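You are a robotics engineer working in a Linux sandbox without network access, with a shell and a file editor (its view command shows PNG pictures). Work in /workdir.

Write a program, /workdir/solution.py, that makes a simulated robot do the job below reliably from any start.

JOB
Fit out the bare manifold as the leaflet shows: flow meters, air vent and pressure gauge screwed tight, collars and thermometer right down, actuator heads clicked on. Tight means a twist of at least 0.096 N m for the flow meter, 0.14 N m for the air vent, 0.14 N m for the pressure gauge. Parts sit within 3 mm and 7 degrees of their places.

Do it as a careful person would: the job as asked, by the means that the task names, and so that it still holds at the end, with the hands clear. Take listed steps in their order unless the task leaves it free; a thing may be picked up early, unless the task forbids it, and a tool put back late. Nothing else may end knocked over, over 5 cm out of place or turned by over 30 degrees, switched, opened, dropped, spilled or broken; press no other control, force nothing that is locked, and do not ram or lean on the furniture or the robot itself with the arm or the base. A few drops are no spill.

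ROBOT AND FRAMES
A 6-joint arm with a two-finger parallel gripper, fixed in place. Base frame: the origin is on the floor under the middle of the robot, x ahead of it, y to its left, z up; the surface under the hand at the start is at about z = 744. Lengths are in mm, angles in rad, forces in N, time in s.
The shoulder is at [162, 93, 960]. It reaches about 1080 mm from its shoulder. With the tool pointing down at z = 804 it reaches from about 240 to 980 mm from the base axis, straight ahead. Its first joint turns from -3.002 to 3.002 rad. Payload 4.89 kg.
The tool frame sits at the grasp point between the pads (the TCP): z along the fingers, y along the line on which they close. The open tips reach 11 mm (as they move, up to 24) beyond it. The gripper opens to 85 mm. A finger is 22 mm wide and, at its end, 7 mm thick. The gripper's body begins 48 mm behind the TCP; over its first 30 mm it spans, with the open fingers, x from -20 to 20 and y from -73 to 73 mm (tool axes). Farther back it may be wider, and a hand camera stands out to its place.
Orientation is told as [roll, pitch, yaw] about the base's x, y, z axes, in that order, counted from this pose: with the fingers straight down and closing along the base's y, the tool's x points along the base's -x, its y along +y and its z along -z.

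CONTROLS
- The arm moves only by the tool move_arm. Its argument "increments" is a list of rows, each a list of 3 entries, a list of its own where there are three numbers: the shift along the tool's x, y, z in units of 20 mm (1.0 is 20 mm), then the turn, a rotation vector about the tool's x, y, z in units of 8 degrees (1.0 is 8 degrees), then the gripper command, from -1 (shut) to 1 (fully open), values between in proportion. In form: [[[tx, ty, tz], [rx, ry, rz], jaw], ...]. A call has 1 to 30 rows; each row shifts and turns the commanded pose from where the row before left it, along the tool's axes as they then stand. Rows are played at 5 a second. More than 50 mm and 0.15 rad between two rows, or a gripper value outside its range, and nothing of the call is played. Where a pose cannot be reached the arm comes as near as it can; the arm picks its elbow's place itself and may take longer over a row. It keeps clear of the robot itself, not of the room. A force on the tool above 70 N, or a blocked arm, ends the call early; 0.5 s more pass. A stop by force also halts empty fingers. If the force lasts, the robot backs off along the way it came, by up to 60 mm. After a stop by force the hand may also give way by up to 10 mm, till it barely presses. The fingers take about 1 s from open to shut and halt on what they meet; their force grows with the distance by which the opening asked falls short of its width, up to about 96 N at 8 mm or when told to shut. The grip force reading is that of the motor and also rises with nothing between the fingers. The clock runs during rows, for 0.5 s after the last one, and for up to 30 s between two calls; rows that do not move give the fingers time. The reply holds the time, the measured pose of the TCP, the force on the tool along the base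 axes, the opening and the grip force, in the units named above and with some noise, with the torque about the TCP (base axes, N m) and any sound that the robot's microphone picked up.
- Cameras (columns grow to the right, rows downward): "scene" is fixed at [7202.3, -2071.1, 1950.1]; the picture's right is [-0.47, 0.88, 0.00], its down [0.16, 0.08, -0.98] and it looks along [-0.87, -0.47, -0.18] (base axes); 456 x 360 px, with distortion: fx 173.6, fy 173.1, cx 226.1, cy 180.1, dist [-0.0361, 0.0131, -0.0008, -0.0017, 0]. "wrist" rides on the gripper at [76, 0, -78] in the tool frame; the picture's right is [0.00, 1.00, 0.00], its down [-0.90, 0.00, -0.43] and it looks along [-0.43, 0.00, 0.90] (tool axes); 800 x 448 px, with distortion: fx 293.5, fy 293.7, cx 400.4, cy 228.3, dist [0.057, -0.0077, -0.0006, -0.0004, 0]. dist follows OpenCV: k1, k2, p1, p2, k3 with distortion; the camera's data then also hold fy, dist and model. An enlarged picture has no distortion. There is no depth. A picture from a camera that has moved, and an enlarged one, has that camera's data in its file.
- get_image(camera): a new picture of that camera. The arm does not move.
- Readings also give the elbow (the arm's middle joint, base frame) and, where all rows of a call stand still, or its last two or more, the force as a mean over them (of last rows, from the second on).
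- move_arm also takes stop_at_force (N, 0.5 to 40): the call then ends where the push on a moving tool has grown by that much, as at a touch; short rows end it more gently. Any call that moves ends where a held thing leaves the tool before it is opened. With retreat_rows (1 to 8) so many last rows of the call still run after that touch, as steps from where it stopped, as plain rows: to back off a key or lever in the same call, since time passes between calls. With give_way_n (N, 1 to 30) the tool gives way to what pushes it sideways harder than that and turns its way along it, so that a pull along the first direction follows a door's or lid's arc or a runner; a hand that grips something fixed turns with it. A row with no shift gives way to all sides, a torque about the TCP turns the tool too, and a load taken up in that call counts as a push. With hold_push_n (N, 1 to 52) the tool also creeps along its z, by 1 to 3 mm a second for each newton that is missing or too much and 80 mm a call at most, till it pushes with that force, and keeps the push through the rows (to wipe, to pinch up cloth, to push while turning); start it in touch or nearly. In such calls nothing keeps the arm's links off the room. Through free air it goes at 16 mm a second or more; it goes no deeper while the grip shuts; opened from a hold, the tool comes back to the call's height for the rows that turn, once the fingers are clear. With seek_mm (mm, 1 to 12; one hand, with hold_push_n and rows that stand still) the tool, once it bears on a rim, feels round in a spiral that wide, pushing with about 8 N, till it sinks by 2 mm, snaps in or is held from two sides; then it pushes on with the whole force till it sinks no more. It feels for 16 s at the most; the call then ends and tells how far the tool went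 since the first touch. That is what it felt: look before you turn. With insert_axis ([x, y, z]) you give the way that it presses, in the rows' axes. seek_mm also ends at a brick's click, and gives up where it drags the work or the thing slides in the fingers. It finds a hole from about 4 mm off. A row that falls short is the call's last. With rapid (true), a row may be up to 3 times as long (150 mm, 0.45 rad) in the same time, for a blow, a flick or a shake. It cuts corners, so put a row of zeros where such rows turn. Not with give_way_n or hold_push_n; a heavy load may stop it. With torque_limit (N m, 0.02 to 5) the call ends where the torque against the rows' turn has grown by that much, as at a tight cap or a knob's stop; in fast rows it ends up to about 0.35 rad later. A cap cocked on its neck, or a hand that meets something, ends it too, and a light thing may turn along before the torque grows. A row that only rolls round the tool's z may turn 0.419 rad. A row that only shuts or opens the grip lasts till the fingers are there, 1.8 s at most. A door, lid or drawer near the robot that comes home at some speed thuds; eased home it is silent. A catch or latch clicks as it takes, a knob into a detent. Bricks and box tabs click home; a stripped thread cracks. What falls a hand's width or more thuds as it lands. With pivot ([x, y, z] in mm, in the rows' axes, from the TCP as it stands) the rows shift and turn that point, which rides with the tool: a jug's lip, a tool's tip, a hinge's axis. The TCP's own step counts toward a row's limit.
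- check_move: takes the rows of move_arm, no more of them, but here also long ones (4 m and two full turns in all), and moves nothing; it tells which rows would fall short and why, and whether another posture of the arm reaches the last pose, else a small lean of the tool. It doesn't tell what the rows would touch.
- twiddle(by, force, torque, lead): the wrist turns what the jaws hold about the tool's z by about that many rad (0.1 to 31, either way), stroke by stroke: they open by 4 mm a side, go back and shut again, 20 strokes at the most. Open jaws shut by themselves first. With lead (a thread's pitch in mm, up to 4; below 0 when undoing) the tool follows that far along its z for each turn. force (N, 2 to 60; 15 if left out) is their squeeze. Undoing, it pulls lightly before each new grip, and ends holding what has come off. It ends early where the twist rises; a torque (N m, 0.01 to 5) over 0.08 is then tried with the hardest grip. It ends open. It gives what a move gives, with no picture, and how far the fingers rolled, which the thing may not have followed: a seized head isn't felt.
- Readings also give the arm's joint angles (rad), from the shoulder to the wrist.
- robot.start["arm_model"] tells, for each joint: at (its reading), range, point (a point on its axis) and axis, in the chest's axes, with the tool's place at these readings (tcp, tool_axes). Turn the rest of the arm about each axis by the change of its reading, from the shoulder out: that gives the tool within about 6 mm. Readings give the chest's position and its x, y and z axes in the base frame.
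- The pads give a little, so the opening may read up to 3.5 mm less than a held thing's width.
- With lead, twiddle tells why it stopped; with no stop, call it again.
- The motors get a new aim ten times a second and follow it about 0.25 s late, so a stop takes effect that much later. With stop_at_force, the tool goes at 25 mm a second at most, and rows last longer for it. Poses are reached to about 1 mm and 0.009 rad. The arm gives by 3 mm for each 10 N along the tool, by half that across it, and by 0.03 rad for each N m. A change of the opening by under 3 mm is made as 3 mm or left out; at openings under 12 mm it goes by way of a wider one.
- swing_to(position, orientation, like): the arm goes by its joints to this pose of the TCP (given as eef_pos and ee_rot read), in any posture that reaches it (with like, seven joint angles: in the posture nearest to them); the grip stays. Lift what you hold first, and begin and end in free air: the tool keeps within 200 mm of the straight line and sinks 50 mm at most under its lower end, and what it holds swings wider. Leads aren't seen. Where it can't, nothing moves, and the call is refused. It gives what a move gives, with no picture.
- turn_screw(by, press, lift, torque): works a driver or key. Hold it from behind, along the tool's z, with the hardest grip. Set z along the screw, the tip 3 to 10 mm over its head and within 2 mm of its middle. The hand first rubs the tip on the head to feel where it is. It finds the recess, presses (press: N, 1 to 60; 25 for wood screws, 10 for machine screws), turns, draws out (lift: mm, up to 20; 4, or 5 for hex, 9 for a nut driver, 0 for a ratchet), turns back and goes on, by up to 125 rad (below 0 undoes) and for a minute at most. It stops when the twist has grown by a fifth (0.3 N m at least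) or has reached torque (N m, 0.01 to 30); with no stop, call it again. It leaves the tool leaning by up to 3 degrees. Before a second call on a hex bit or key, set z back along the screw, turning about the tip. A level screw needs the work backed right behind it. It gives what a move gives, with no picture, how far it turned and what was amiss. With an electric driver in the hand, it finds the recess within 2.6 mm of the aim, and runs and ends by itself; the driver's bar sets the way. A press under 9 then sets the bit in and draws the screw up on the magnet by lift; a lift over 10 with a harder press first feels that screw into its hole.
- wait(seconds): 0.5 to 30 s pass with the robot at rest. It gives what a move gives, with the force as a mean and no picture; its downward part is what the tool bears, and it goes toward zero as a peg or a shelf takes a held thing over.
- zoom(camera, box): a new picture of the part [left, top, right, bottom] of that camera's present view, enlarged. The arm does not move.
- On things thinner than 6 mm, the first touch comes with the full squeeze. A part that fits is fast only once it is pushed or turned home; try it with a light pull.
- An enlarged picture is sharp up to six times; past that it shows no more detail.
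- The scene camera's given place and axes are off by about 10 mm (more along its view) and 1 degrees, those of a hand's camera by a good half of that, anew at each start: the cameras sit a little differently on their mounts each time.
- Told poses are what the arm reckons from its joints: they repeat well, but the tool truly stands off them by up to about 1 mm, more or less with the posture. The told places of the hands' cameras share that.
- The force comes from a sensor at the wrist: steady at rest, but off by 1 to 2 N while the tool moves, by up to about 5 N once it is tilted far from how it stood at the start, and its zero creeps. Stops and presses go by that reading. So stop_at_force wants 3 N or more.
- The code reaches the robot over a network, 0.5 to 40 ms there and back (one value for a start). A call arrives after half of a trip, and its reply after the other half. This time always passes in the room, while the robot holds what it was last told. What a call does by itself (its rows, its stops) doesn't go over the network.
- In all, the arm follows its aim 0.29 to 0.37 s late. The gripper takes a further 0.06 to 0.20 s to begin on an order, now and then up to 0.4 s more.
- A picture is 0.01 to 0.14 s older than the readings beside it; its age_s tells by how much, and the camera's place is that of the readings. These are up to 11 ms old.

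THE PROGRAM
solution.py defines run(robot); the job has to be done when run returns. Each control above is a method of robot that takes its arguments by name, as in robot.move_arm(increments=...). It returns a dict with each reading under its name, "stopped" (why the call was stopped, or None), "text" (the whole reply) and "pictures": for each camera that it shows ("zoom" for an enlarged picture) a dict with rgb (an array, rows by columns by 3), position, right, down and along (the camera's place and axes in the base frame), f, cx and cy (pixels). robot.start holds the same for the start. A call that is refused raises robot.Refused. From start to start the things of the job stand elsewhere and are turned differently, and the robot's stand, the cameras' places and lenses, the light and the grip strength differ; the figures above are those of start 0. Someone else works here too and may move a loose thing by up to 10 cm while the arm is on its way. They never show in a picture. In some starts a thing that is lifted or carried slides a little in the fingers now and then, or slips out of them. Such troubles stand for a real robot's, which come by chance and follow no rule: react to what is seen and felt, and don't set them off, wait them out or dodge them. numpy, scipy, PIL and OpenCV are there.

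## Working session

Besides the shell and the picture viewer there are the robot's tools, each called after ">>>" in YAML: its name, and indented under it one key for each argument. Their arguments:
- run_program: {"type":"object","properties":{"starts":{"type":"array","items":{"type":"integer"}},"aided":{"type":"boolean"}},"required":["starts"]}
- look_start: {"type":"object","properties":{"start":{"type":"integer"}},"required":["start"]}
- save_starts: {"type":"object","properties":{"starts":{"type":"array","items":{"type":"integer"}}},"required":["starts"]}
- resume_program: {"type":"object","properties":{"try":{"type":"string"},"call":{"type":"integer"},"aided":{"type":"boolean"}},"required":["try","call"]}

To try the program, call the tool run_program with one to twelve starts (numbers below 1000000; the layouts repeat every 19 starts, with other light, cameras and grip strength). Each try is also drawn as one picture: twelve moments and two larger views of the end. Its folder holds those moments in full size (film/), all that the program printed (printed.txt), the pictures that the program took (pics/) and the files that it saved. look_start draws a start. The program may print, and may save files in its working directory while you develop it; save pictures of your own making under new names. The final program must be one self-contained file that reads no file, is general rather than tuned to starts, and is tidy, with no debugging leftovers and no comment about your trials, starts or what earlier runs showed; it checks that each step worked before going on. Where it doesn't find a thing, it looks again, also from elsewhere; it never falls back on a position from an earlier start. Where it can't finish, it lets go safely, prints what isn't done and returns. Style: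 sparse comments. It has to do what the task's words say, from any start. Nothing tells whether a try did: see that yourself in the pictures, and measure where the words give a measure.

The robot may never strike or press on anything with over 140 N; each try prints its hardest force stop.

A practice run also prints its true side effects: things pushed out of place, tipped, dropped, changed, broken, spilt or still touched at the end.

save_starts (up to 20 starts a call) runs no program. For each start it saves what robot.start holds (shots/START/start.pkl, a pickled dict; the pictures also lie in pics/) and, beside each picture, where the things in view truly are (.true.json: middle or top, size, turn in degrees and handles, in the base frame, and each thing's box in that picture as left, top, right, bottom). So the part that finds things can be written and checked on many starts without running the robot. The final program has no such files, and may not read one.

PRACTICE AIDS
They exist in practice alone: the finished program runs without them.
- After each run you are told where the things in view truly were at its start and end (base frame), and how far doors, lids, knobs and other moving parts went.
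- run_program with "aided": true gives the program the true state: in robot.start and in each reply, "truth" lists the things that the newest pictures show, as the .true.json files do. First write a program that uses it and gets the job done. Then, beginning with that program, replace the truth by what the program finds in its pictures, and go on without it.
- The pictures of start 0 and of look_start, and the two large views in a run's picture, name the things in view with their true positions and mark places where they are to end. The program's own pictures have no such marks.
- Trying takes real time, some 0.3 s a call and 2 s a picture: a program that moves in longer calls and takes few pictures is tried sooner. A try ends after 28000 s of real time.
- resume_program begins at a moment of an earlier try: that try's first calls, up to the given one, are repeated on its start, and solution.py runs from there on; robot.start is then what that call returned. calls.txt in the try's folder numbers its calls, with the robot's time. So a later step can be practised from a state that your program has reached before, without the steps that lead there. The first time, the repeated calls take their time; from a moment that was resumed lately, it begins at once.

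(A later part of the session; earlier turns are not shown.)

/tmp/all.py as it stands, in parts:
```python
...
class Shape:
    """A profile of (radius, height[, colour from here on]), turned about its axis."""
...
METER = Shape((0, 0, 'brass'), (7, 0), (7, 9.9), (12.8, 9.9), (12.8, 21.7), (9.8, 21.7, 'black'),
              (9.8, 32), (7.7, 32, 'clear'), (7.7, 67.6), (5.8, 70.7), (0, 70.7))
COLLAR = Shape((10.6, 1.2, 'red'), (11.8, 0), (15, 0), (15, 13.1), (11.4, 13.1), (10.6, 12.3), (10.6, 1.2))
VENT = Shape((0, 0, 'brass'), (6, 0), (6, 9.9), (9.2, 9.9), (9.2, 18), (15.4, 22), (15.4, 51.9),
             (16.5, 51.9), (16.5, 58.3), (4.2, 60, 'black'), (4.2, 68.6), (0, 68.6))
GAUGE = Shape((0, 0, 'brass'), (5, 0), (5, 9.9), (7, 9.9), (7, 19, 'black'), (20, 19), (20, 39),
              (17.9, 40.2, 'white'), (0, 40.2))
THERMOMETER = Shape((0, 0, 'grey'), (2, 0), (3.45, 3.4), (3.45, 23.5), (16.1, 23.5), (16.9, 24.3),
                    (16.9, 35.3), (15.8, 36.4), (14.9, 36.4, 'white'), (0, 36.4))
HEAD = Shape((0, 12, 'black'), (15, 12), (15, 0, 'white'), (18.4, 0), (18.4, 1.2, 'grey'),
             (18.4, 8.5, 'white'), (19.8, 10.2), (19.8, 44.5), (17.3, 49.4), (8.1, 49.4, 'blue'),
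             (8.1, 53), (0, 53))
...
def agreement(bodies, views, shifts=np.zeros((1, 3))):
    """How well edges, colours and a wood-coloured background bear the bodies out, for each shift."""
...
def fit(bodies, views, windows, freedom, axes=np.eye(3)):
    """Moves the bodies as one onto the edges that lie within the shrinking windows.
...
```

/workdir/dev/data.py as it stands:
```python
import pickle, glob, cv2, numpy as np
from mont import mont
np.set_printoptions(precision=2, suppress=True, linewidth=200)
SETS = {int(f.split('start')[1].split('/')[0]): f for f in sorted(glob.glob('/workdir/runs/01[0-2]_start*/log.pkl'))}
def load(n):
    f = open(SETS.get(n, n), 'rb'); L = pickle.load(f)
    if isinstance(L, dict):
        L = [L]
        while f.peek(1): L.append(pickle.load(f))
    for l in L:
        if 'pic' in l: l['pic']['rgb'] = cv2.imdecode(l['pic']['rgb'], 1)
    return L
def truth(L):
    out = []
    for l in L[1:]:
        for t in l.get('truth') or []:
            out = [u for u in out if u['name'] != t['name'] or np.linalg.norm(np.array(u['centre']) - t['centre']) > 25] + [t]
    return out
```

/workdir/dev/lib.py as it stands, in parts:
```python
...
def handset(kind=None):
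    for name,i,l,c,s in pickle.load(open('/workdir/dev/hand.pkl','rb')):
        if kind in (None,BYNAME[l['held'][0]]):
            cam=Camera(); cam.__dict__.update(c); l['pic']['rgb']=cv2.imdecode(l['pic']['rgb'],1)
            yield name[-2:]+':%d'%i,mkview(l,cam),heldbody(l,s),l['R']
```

View /tmp/a.png

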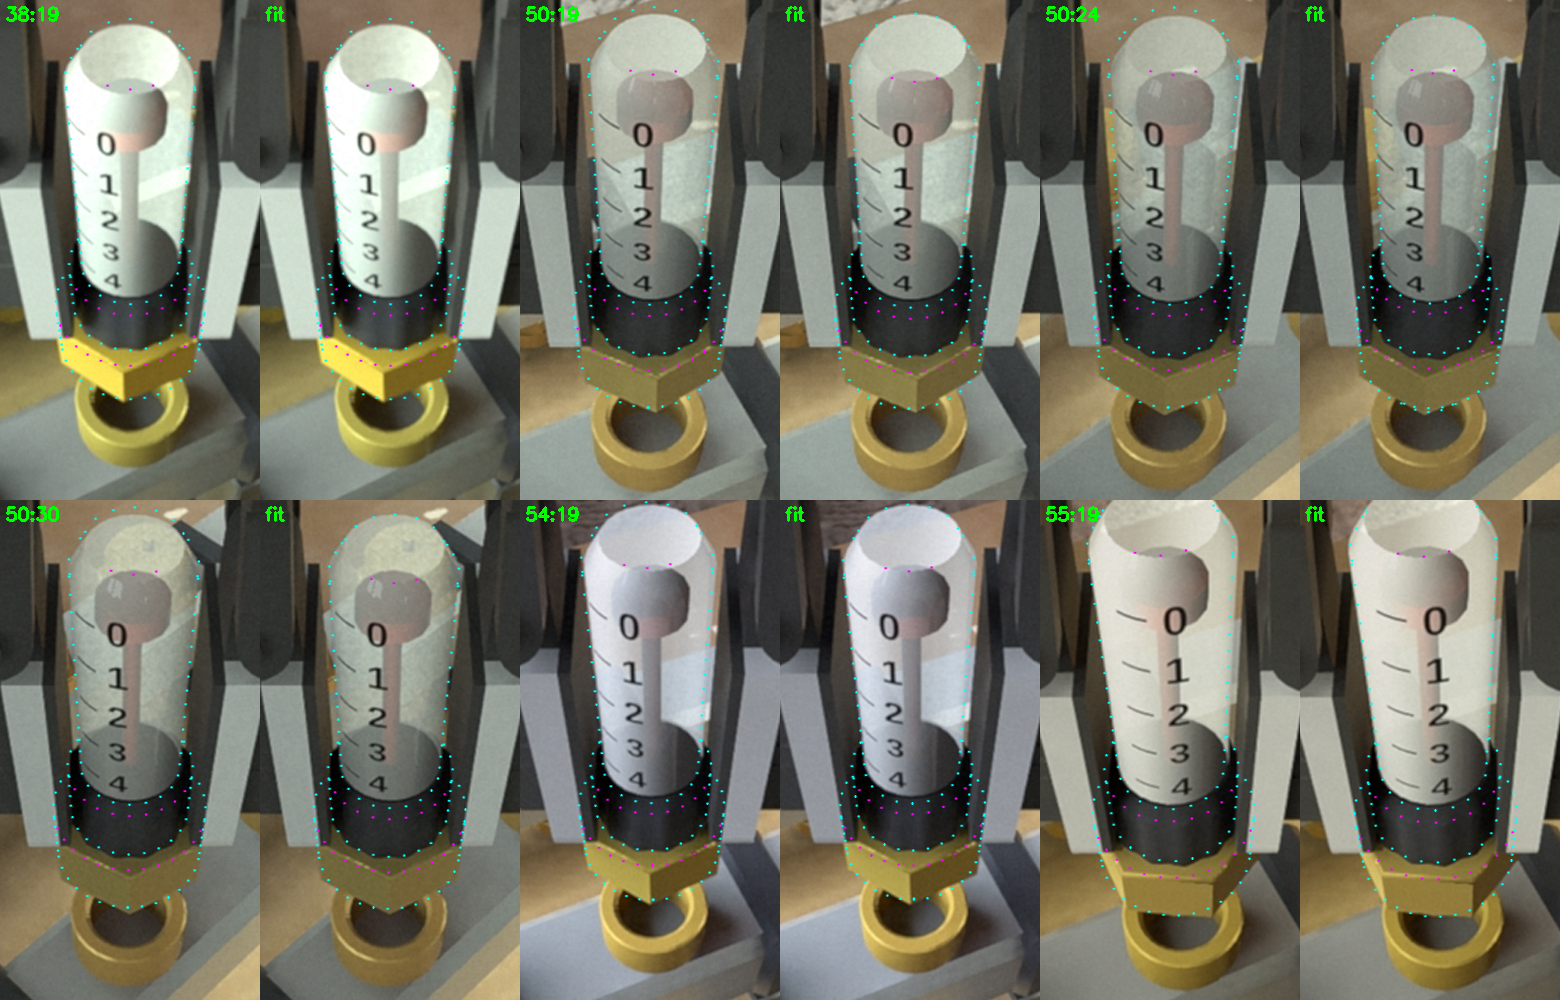

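```bash
cd /workdir/dev && cat > t11.py <<'E'
from lib import *
cv2.setNumThreads(1)
import sys
P={'M':(METER,lambda p:[(0,0,'brass'),(7,0),(7,p[0]),(p[1],p[0]),(p[1],p[2]),(p[3],p[2],'black'),(p[3],p[4]),(p[5],p[4],'clear'),(p[5],p[6]),(p[7],p[8]),(0,p[8])],[9.9,12.8,21.7,9.8,32,7.7,67.6,5.8,70.7]),
'C':(COLLAR,lambda p:[(p[0],1.2,'red'),(11.8,0),(p[1],0),(p[1],p[2]),(p[3],p[2]),(p[0],p[2]-.8),(p[0],1.2)],[10.6,15,13.1,11.4]),
'V':(VENT,lambda p:[(0,0,'brass'),(6,0),(6,9.9),(9.2,9.9),(9.2,18),(p[0],p[1]),(p[0],p[2]),(p[3],p[2]),(p[3],p[4]),(p[5],p[6],'black'),(p[5],p[7]),(0,p[7])],[15.4,22,51.9,16.5,58.3,4.2,60,68.6]),
'G':(GAUGE,lambda p:[(0,0,'brass'),(5,0),(5,9.9),(7,9.9),(7,p[0],'black'),(p[1],p[0]),(p[1],p[2]),(p[3],p[4],'white'),(0,p[4])],[19,20,39,17.9,40.2]),
'T':(THERMOMETER,lambda p:[(0,0,'grey'),(2,0),(3.45,3.4),(3.45,p[0]-.8),(p[1]-.8,p[0]-.8),(p[1],p[0]),(p[1],p[2]),(p[3],p[4]),(p[5],p[4],'white'),(0,p[4])],[24.3,16.9,35.3,15.8,36.4,14.9]),
'H':(HEAD,lambda p:[(0,12,'black'),(15,12),(15,0,'white'),(p[0],0),(p[0],1.2,'grey'),(p[0],p[1],'white'),(p[2],p[3]),(p[2],p[4]),(p[5],p[6]),(p[7],p[6],'blue'),(p[7],p[8]),(p[9],p[10]),(0,p[10])],[18.4,8.5,19.8,10.2,44.5,17.3,49.4,8.,52.2,7.2,53])}
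for k in sys.argv[1]:
    sh,mk,p0=P[k]; D=list(handset(sh))[:24]; p0=np.array(p0,float); p=p0.copy()
    for it in range(3):
        S=Shape(*mk(p)); F=[fit([replace(b,shape=S)],[v],(1.2,.7,.5),(.5,.5,.5,0,.01,0,0),R)[0] for n,v,b,R in D]
        def sc(p):
            S=Shape(*mk(p)); return np.mean([agreement([replace(f,shape=S)],[d[1]])[0,0] for f,d in zip(F,D)])-.004*((p-p0)**2).sum()
        best=sc(p); s0=best
        for i in range(len(p)):
            for d in (-1,1):
                while True:
                    q=p.copy(); q[i]+=d*(.2 if it==0 else .1); s=sc(q)
                    if s>best: best,p=s,q
                    else: break
        print(k,round(s0,3),round(best,3),p,np.mean([(f.middle-d[2].middle)@d[3] for f,d in zip(F,D)],0),flush=True)
E
(python t11.py MCV > /tmp/o1 2>&1 & python t11.py GTH > /tmp/o2 2>&1; wait); cat /tmp/o1 /tmp/o2
```

```text
M 0.475 0.578 [10.7 12.6 21.3 10.  33.6  7.7 67.4  5.4 70.7] [ 0.02 -0.04  0.05]
M 0.618 0.622 [10.4 12.6 21.4 10.  33.4  7.7 67.3  5.4 70.6] [ 0.01 -0.03  0.03]
M 0.619 0.623 [10.4 12.6 21.4 10.  33.3  7.6 67.5  5.3 70.6] [-0.   -0.03  0.06]
C 0.713 0.752 [10.8 14.8 13.1 11.6] [-0.04 -0.05 -0.02]
C 0.775 0.788 [10.9 14.7 13.2 11.6] [-0.02 -0.07 -0.02]
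C 0.79 0.79 [10.9 14.7 13.3 11.6] [ 0.01 -0.06 -0.06]
V 0.568 0.587 [15.4 21.8 51.7 16.5 58.1  4.  59.8 68.6] [ 0.09 -0.07  0.09]
V 0.595 0.598 [15.4 21.8 51.8 16.5 58.   4.  59.8 68.6] [ 0.06 -0.06  0.05]
V 0.6 0.6 [15.4 21.8 51.8 16.5 58.   4.  59.8 68.6] [ 0.05 -0.06  0.03]
G 0.729 0.811 [20.2 20.  38.6 18.1 40.2] [ 0.11 -0.03  0.18]
G 0.824 0.827 [20.1 20.1 38.6 18.1 40.2] [ 0.12 -0.01  0.17]
G 0.831 0.833 [20.3 20.1 38.6 18.1 40.2] [ 0.08 -0.03  0.16]
T 0.683 0.694 [24.3 16.9 35.3 15.6 36.4 15.1] [ 0.08 -0.09  0.09]
T 0.707 0.71 [24.3 16.8 35.4 15.6 36.4 15.2] [ 0.08 -0.09  0.11]
T 0.709 0.709 [24.3 16.8 35.4 15.6 36.4 15.2] [ 0.09 -0.08  0.12]
H 0.718 0.742 [18.4  8.1 19.8 10.4 44.5 17.1 49.4  8.  52.2  7.2 53. ] [ 0.07 -0.07  0.08]
H 0.747 0.752 [18.4  8.  19.8 10.4 44.5 17.1 49.3  7.9 52.3  7.1 53. ] [ 0.05 -0.07  0.06]
H 0.75 0.753 [18.4  8.  19.7 10.2 44.5 17.1 49.2  7.9 52.3  7.1 53. ] [ 0.04 -0.07  0.04]
```

```bash
cd /workdir && ls . src dev && cat build.sh && cat src/a_head.py src/b_camera.py src/c_shapes.py
```

```text
.:
build.sh
dev
lg
pics
runs
shots
solution.py
src
start0

dev:
base.py
cal.pkl
cal0.py
data.py
ed.py
ent.py
gt.pkl
hand.pkl
lib.py
meas.py
mkhand.py
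mont.py
prof.py
t1.py
t10.py
t11.py
t2.py
t3.py
t4.py
t5.py
t6.py
t7.py
t8.py
t9.py
x0.npy
zooms.py

src:
a_head.py
b_camera.py
c_shapes.py
d_fit.py
e_hand.py
f_scene.py
g_plan.py
h_job.py
z_debug.py
#!/bin/bash
cd /workdir; cat src/[a-y]_*.py > solution.py; [ "$1" = final ] || cat src/z_debug.py >> solution.py; python -m py_compile solution.py && rm -rf __pycache__ && wc -l solution.py
"""Fits out the heating manifold: flow meters, collars, vent, gauge, thermometer, heads.

Lengths are in mm. Every part is a body of revolution, placed by its foot and its axis.
"""
import re
from collections import namedtuple
from dataclasses import dataclass, replace
from functools import cached_property, lru_cache
from itertools import combinations, compress, groupby, islice, permutations, product

import cv2
import numpy as np
from scipy.optimize import least_squares
from scipy.sparse import coo_matrix
from scipy.sparse.csgraph import connected_components
from scipy.spatial import ConvexHull
from scipy.spatial.transform import Rotation

UP = np.array([0., 0., 1.])
DEG = np.pi / 180
ROUGH_TABLE_HEIGHT = 744.


# ---------------------------------------------------------------- geometry

def length(v):
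    return np.linalg.norm(v, axis=-1)


def unit(v):
    return v / (length(v)[..., None] + 1e-12)


def turn(rotvec):
    return Rotation.from_rotvec(rotvec).as_matrix()


def rotvec(matrix):
    return Rotation.from_matrix(matrix).as_rotvec()


def angle(a, b):
    return np.arccos(np.clip(unit(a) @ unit(b), -1, 1))


def bearing(v):
    return np.arctan2(v[1], v[0])


def heading(yaw, lean=np.pi / 2):
    return np.array([np.cos(yaw) * np.sin(lean), np.sin(yaw) * np.sin(lean), np.cos(lean)])


def frame(z, toward):
    """Axes with the given z and with x on the side of `toward`."""
    x = toward + [1e-6, 2e-6, 3e-6]
    x = unit(x - z * (x @ z))
    return np.array([x, np.cross(z, x), z]).T


def pointing(yaw, tilt=0.):
    """Tool axes with the fingers down, then swung by `tilt` toward `yaw`."""
    return turn(yaw * UP) @ turn([0, -tilt, 0]) @ np.diag([-1., 1., -1.])


def lattice(middle, reach, step):
    """A level square of points."""
    line = np.arange(-reach, reach + 1e-6, step, dtype=np.float32)
    x, y = np.meshgrid(line, line)
    return np.dstack([x, y, 0 * x]) + np.float32(middle)


def ring(radius):
    return np.uint8(abs(length(lattice([0, 0, 0], int(radius) + 1, 1)) - radius) < .5)


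def blur(image, sigma):
    return cv2.GaussianBlur(image, (0, 0), sigma)


def peaks(score, spacing, count, least=0.):
    """Indices of the highest local maxima."""
    top = (score >= cv2.dilate(score, np.ones((2 * spacing + 1,) * 2, np.uint8))) & (score > least)
    order = np.argsort(-score[top])[:count]
    return tuple(np.argwhere(top)[order].T)


def distance(points, solids):
    """Signed distance to the nearest solid; each is (middle, axes, half size, is a cylinder)."""
    middle, axes, half, is_round = (np.array(column, np.float32) for column in zip(*solids))
    x, y, z = np.moveaxis(axes.transpose(0, 2, 1) @ (np.float32(points).T - middle[:, :, None]), 1, 0)
    is_round = is_round[:, None]
    out = np.array([np.sqrt(x * x + is_round * y * y), abs(y) * (1 - is_round), abs(z)]) - half.T[:, :, None]
    return (np.sqrt((np.maximum(out, 0) ** 2).sum(0)) + np.minimum(out.max(0), 0)).min(0)


# ---------------------------------------------------------------- camera

class Camera:
    """What the pictures tell about the wrist camera: its mounting error and colour cast."""

    def __init__(self):
        self.twist, self.shift = np.eye(3), np.zeros(3)
        self.cast = np.zeros(3, np.float32)

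    def balance(self, views):
        """Takes the gripper's own body for neutral grey."""
        hand = views[0].blind > 0
        tones = np.float32([v.tone[hand] for v in views]) / View.TONE_UNIT
        tints = tones - tones.mean(2, keepdims=True)
        change = length(tints.std(0))
        self.cast = np.median(tints.mean(0)[change <= np.median(change)], 0)

    def calibrate(self, views):
        """Finds the mounting under which the views agree; returns the points that they share."""
        first = np.cumsum([0] + [len(v.features[0]) for v in views])
        owner = np.repeat(np.arange(len(views)), np.diff(first))
        sights = np.vstack([v.features[0] for v in views])
        axes = np.array([v.told_axes for v in views])[owner]
        places = np.array([v.told_place for v in views])[owner]
        pairs = np.vstack([views[i].matches(views[j]) + first[[i, j]]
                           for i, j in combinations(range(len(views)), 2)])
        spread = np.array([.02, .02, .02, 10, 10, 15])
        pixel = 1 / views[0].focal[0]

        def rays(u, k):
            local = sights[k] @ turn(u[:3] * spread[:3]).T
            return places[k] + axes[k] @ (u[3:] * spread[3:]), np.einsum('nij,nj->ni', axes[k], local)

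        def skew(u, pairs):
            (o1, d1), (o2, d2) = rays(u, pairs[:, 0]), rays(u, pairs[:, 1])
            n1, n2 = np.cross(o2 - o1, d1), np.cross(o2 - o1, d2)
            return (n1 * d2).sum(1) / (np.hypot(length(n1), length(n2)) + 1e-9) / pixel

        def meet(u):
            o, d = rays(u, used)
            across = np.eye(3) - d[:, :, None] * d[:, None, :]
            lhs = (gather @ across.reshape(-1, 9)).reshape(-1, 3, 3) + 1e-9 * np.eye(3)
            rhs = gather @ np.einsum('nij,nj->ni', across, o)
            points = np.linalg.solve(lhs, rhs[:, :, None])[:, :, 0]
            return points, np.einsum('nij,nj->ni', across, unit(points[track] - o)) / pixel, lhs

        u = np.zeros(6)
        pairs = pairs[abs(skew(u, pairs)) < 25]
        for scale in (3, .7):
            u = least_squares(lambda u: np.r_[skew(u, pairs), u], u, loss='cauchy', f_scale=scale).x
        pairs = pairs[abs(skew(u, pairs)) < 1.2]
        links = coo_matrix((np.ones(len(pairs)), tuple(pairs.T)), shape=(len(sights),) * 2)
        label = connected_components(links, directed=False)[1]
        used = np.unique(pairs)
        track = np.unique(label[used], return_inverse=True)[1]
        gather = coo_matrix((np.ones(len(used)), (track, np.arange(len(used))))).tocsr()
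        u = least_squares(lambda u: np.r_[meet(u)[1].ravel(), .3 * u], u, loss='cauchy', f_scale=.4).x
        self.twist, self.shift = turn(u[:3] * spread[:3]), u[3:] * spread[3:]
        points, miss, firmness = meet(u)
        return points[(gather @ (length(miss) > 1.) == 0) & (np.linalg.eigvalsh(firmness)[:, 0] > .008)]


class View:
    """One picture of the wrist camera, looked up by points in the base frame."""
    TONE_UNIT = 10000.

    def __init__(self, picture, camera, hand_corners):
        self.rgb = np.ascontiguousarray(picture['rgb'], np.uint8)
        self.camera, self.hand_corners = camera, hand_corners
        self.told_place = np.array(picture['position'], float)
        self.told_axes = turn(rotvec(np.array([picture['right'], picture['down'], picture['along']]).T))
        self.focal = np.float32([picture['f'], picture.get('fy', picture['f'])])
        self.middle = np.float32([picture['cx'], picture['cy']]) - np.float32(.5)
        self.distortion = np.float32(picture.get('dist', np.zeros(5)))

    @property
    def place(self):
        return self.told_place + self.told_axes @ self.camera.shift

    def project(self, points):
        axes = self.told_axes @ self.camera.twist
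        q = np.float32(axes.T) @ (np.float32(points).reshape(-1, 3) - np.float32(self.place)).T
        x, y = np.clip(q[:2] / np.maximum(q[2], 1), -2.2, 2.2)
        if self.distortion.any():
            k1, k2, p1, p2 = self.distortion[:4]
            r2 = np.minimum(x * x + y * y, 3.5)
            gain = 1 + r2 * (k1 + r2 * k2) + 2 * (p1 * y + p2 * x)
            x, y = x * gain + p2 * r2, y * gain + p1 * r2
        pixels = np.stack([x * self.focal[0] + self.middle[0], y * self.focal[1] + self.middle[1]], -1)
        return pixels.reshape(np.shape(points)[:-1] + (2,))

    def tones(self, pixels):
        """White-balanced log colours."""
        tone = cv2.remap(self.tone, pixels, None, cv2.INTER_LINEAR, borderMode=cv2.BORDER_REPLICATE)
        return np.float32(tone) / np.float32(self.TONE_UNIT) - self.camera.cast

    def shows(self, pixels):
        return cv2.remap(self.blind, pixels, None, cv2.INTER_NEAREST, borderValue=1) == 0

    @cached_property
    def tone(self):
        return np.uint16(np.log(blur(np.float32(self.rgb), .7) + 12) * self.TONE_UNIT)

    @cached_property
    def blind(self):
        mask = np.zeros(self.rgb.shape[:2], np.uint8)
        for corners in self.project(self.hand_corners):
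            cv2.fillConvexPoly(mask, cv2.convexHull(np.int32(corners)), 1)
        return cv2.dilate(mask, np.ones((9, 9), np.uint8))

    @cached_property
    def grain(self):
        """Edge direction as a doubled-angle vector that is near 1000 long on any clear edge."""
        tone = blur(np.float32(self.tone) / self.TONE_UNIT, max(.6, self.focal[0] / 700))
        gx, gy = cv2.Sobel(tone, -1, 1, 0, scale=1 / 8), cv2.Sobel(tone, -1, 0, 1, scale=1 / 8)
        xx, xy, yy = (cv2.transform(g, np.ones((1, 3))) for g in (gx * gx, gx * gy, gy * gy))
        power = xx + yy + max(6 * np.percentile((xx + yy)[::4, ::4], 40), 1e-4)
        return np.int16(1000 * np.dstack([(xx - yy) / power, 2 * xy / power]))

    @cached_property
    def features(self):
        grey = cv2.createCLAHE(2., (8, 4)).apply(cv2.cvtColor(self.rgb, cv2.COLOR_RGB2GRAY))
        clear = 1 - cv2.dilate(self.blind, np.ones((41, 41), np.uint8))
        sift = cv2.SIFT_create(1500, contrastThreshold=.02, enable_precise_upscale=True)
        spots, marks = sift.detectAndCompute(grey, clear)
        flat = (np.array([s.pt for s in spots]) - self.middle) / self.focal
        flat = cv2.undistortPointsIter(flat[:, None], np.eye(3), self.distortion, None, None,
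                                       (cv2.TERM_CRITERIA_COUNT, 20, 0))[:, 0]
        return unit(np.c_[flat, np.ones(len(flat))]), np.sqrt(marks / marks.sum(1, keepdims=True))

    def matches(self, other):
        alike = self.features[1] @ other.features[1].T
        own, best = np.arange(len(alike)), alike.argmax(1)
        mutual, top = alike.argmax(0)[best] == own, alike[own, best]
        alike[own, best] = 0
        return np.c_[own, best][mutual & (1 - top < .7 * (1 - alike.max(1)))]


# ---------------------------------------------------------------- shapes

# Log colour of each surface: red less blue, red less green, lightness; then their spreads.
COLOURS = dict(brass=(.72, .19, -.5, .25, .13, .4), white=(0, 0, 0, .15, .09, .42),
               grey=(0, 0, -.6, .15, .09, .38), black=(0, 0, -1.3, .18, .1, .42),
               clear=(.03, .02, -.1, .16, .13, .4), red=(1.2, 1., -.8, .55, .4, .6),
               blue=(-.8, -.35, -.9, .4, .3, .5))


# What a shape shows from one side: weighted edges, weighted coloured patches, points just beside it.
Aspect = namedtuple('Aspect', 'points directions weights patches colours rarity beside')


class Shape:
    """A profile of (radius, height[, colour from here on]), turned about its axis."""

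    def __init__(self, *profile):
        self.corners = np.array([p[:2] for p in profile], float)
        names = []
        for p in profile[:-1]:
            names.append(p[2] if len(p) > 2 else names[-1])
        self.names, self.colours = np.array(names), np.float32([COLOURS[n] for n in names])
        self.starts, self.sides = self.corners[:-1], np.diff(self.corners, axis=0)
        self.normals = unit(self.sides[:, ::-1] * [1, -1])
        self.offsets = (self.normals * self.starts).sum(1)
        self.radius, self.height = self.corners.max(0)
        self.aspects = {}

    def hit(self, eye, points):
        """Where the rays through the points first meet the shape (1 at the point), and on which side."""
        d, (nr, nz) = points - eye, self.normals.T
        k, m = self.offsets - nz * eye[2], d[:, 2:] * nz
        a = nr ** 2 * (d[:, :2] ** 2).sum(1, keepdims=True) - m ** 2 + 1e-12
        b = nr ** 2 * (d[:, :2] @ eye[:2])[:, None] + k * m
        root = np.sqrt(np.maximum(b * b - a * (nr ** 2 * (eye[:2] @ eye[:2]) - k ** 2), 0))
        t = np.array([-b - root, -b + root]) / a
        r = np.hypot(eye[0] + t * d[:, :1], eye[1] + t * d[:, 1:2]) - self.starts[:, 0]
        z = eye[2] + t * d[:, 2:] - self.starts[:, 1]
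        along = (r * self.sides[:, 0] + z * self.sides[:, 1]) / length(self.sides) ** 2
        t = np.where((abs(r * nr + z * nz) < .01) & (along >= 0) & (along <= 1), t, 9).min(0)
        return t.min(1), t.argmin(1)

    def lines(self, eye, step):
        """Points and directions of all rims and side outlines for an eye in the x-z plane."""
        points, directions = [], []
        for (r, z), side, (nr, nz), offset in zip(self.starts, self.sides, self.normals, self.offsets):
            for a in np.linspace(0, 2 * np.pi, int(2 * np.pi * r / step), endpoint=False):
                points.append([r * np.cos(a), r * np.sin(a), z])
                directions.append([-np.sin(a), np.cos(a), 0])
            if abs(offset - nz * eye[2]) < abs(nr * eye[0]):
                c, count = (offset - nz * eye[2]) / (nr * eye[0]), round(length(side) / step)
                for s, i in product((-np.sqrt(1 - c * c), np.sqrt(1 - c * c)), range(count)):
                    ri, zi = (r, z) + side * (i + .5) / count
                    points.append([ri * c, ri * s, zi])
                    directions.append([side[0] * c, side[0] * s, side[1]])
        return np.array(points), unit(np.array(directions))

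    def aspect(self, slant, distance):
        key = round(slant / (3 * DEG)), round(5 * np.log(max(distance, 50)))
        if key not in self.aspects:
            out, middle = heading(0, key[0] * 3 * DEG), UP * self.height / 2
            eye = middle + np.exp(key[1] / 5) * out
            points, directions = self.lines(eye, 2.5)
            across = np.cross(directions, unit(points - eye))
            (t1, s1), (t2, s2) = (self.hit(eye, points + k * unit(across)) for k in (-.3, .3))
            depth = length(points - eye)
            sharp = (abs(t1 - t2) * depth > 5) | (self.names[s1] != self.names[s2])
            fold = 1 - (self.normals[s1] * self.normals[s2]).sum(1)
            weights = np.where(sharp, 1, .4 * np.minimum(fold, 1)) * length(across)
            seen = ((1 - self.hit(eye, points)[0]) * depth < .3) & (weights > .15)
            beside = (points + 3.5 * unit(across) * np.sign(t2 - t1)[:, None])[seen & sharp][::2]
            size = np.hypot(self.radius, self.height / 2)
            screen = middle + lattice([0, 0, 0], size, size / 9.5).reshape(-1, 3) @ frame(out, UP).T
            t, side = self.hit(eye, screen)
            patches, side = (eye + t[:, None] * (screen - eye))[t < 9], side[t < 9]
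            rarity = (self.names[side] == self.names[side, None]).mean(0) ** -.5
            self.aspects[key] = Aspect(points[seen], directions[seen], weights[seen], patches,
                                       self.colours[side], rarity, beside[self.hit(eye, beside)[0] == 9])
        return self.aspects[key]

    @cached_property
    def skin(self):
        points = []
        for start, side in zip(self.starts, self.sides):
            for r, z in np.linspace(start, start + side, int(length(side) / 6) + 1, endpoint=False):
                points += [r * heading(a) + z * UP
                           for a in np.linspace(0, 2 * np.pi, int(1.2 * r) + 1, endpoint=False)]
        return np.array(points)


@dataclass(eq=False)
class Body:
    shape: Shape
    foot: np.ndarray
    axis: np.ndarray
    scale: float
    score: float = 0.

    def at(self, height):
        return self.foot + self.axis * height * self.scale

    @property
    def middle(self):
        return self.at(self.shape.height / 2)

    @property
    def top(self):
        return self.at(self.shape.height)

    @cached_property
    def skin(self):
        return self.foot + self.scale * self.shape.skin @ frame(self.axis, UP).T

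    @cached_property
    def solids(self):
        axes = frame(self.axis, UP)
        return [(self.at(z + dz / 2), axes, self.scale * np.array([r + max(dr, 0), r, dz / 2]), True)
                for (r, z), (dr, dz) in zip(self.shape.starts, self.shape.sides) if dz > 2]

    def moved(self, shift, rotation=np.eye(3), about=0., grow=1.):
        return replace(self, foot=about + grow * rotation @ (self.foot - about) + shift,
                       axis=rotation @ self.axis, scale=grow * self.scale)

    def seen_from(self, view):
        out = view.place - self.middle
        aspect = self.shape.aspect(angle(out, self.axis), length(out) / self.scale)
        axes = frame(self.axis, out).T
        points, patches, beside = (self.foot + self.scale * p @ axes
                                   for p in (aspect.points, aspect.patches, aspect.beside))
        return aspect._replace(points=points, patches=patches, beside=beside, directions=aspect.directions @ axes)


METER = Shape((0, 0, 'brass'), (7, 0), (7, 9.9), (12.8, 9.9), (12.8, 21.7), (9.8, 21.7, 'black'),
              (9.8, 32), (7.7, 32, 'clear'), (7.7, 67.6), (5.8, 70.7), (0, 70.7))
COLLAR = Shape((10.6, 1.2, 'red'), (11.8, 0), (15, 0), (15, 13.1), (11.4, 13.1), (10.6, 12.3), (10.6, 1.2))
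VENT = Shape((0, 0, 'brass'), (6, 0), (6, 9.9), (9.2, 9.9), (9.2, 18), (15.4, 22), (15.4, 51.9),
             (16.5, 51.9), (16.5, 58.3), (4.2, 60, 'black'), (4.2, 68.6), (0, 68.6))
GAUGE = Shape((0, 0, 'brass'), (5, 0), (5, 9.9), (7, 9.9), (7, 19, 'black'), (20, 19), (20, 39),
              (17.9, 40.2, 'white'), (0, 40.2))
THERMOMETER = Shape((0, 0, 'grey'), (2, 0), (3.45, 3.4), (3.45, 23.5), (16.1, 23.5), (16.9, 24.3),
                    (16.9, 35.3), (15.8, 36.4), (14.9, 36.4, 'white'), (0, 36.4))
HEAD = Shape((0, 12, 'black'), (15, 12), (15, 0, 'white'), (18.4, 0), (18.4, 1.2, 'grey'),
             (18.4, 8.5, 'white'), (19.8, 10.2), (19.8, 44.5), (17.3, 49.4), (8.1, 49.4, 'blue'),
             (8.1, 53), (0, 53))


def socket(outer, bore, height):
    return Shape((outer, -height, 'brass'), (outer, 0), (bore, 0), (bore, -height, 'black'), (0, -height))


METER_PORT, VENT_PORT = socket(12.2, 8, 11), socket(10.1, 6.5, 11.8)
GAUGE_PORT, POCKET = socket(8.7, 5.1, 11.6), socket(7.7, 3.9, 23.5)
VALVE = Shape((13.9, -9, 'brass'), (13.9, -1.2), (12.7, 0), (0, 0))

# The mouths on the manifold: x runs along the flow bar to its closed end, z up from the table.
MOUTHS = [(METER_PORT, -53, 0, 109.4), (METER_PORT, 0, 0, 109.4), (METER_PORT, 53, 0, 109.4),
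          (VENT_PORT, 115.7, 0, 109.6), (GAUGE_PORT, 119.3, -96.3, 80.8), (POCKET, -110.4, 0, 123.2),
          (VALVE, -53, -96.3, 84.5), (VALVE, 0, -96.3, 84.5), (VALVE, 53, -96.3, 84.5)]


@dataclass(eq=False)
class Kind:
    name: str
    mouths: tuple        # where on the manifold it belongs
    mark: tuple          # height and radius of a piece whose colour stands out from wood and brass
    rests: tuple         # leans, in degrees, at which it may be found
    lays: tuple          # leans at which it can be put down
    grip: tuple          # lower end, upper end and radius of the band that the pads take
    tips: tuple          # heights for the fingertips in a grip from straight above
    sunk: float          # how far below the mouth its foot ends
    entry: float         # how far below the mouth its foot is once it has found its way in
    stored: float = 0.   # height of its foot when it stands in a block
    twist: float = 0.    # N m that count as tight


KINDS = {
    METER: Kind('flow meter', (0, 1, 2), mark=(46, 8), rests=(92,), lays=(92,), grip=(21.7, 32, 9.8),
                tips=(23.4, 13), sunk=9.9, entry=3, stored=19, twist=.096),
    COLLAR: Kind('collar', (0, 1, 2), mark=(9, 14), rests=(0, 90), lays=(0,), grip=(0, 13.1, 15),
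                 tips=(3, 5), sunk=-11.8, entry=-19),
    VENT: Kind('air vent', (3,), mark=(64.5, 4.5), rests=(88,), lays=(88,), grip=(48, 58.3, 16.5),
               tips=(36,), sunk=9.9, entry=3, stored=19, twist=.14),
    GAUGE: Kind('pressure gauge', (4,), mark=(30, 18), rests=(0, 52, 90, 180), lays=(52, 90), grip=(19, 39, 20),
                tips=(20,), sunk=9.9, entry=3, stored=19, twist=.14),
    THERMOMETER: Kind('thermometer', (5,), mark=(29, 13), rests=(0, 35, 60, 92, 180), lays=(60, 85, 95),
                      grip=(24.3, 35.3, 16.9), tips=(21, 26, 29.5), sunk=23.5, entry=6, stored=5.5),
    HEAD: Kind('actuator head', (7, 8, 6), mark=(26, 20), rests=(0, 90, 170), lays=(0, 90), grip=(10.2, 44.5, 19.8),
               tips=(20,), sunk=9, entry=-2.5)}
LEAD = 1.5                   # of the threads
HEAD_SHOULDER = (9.7, 49.4)  # radius and height at which the fingertips press a head on
```

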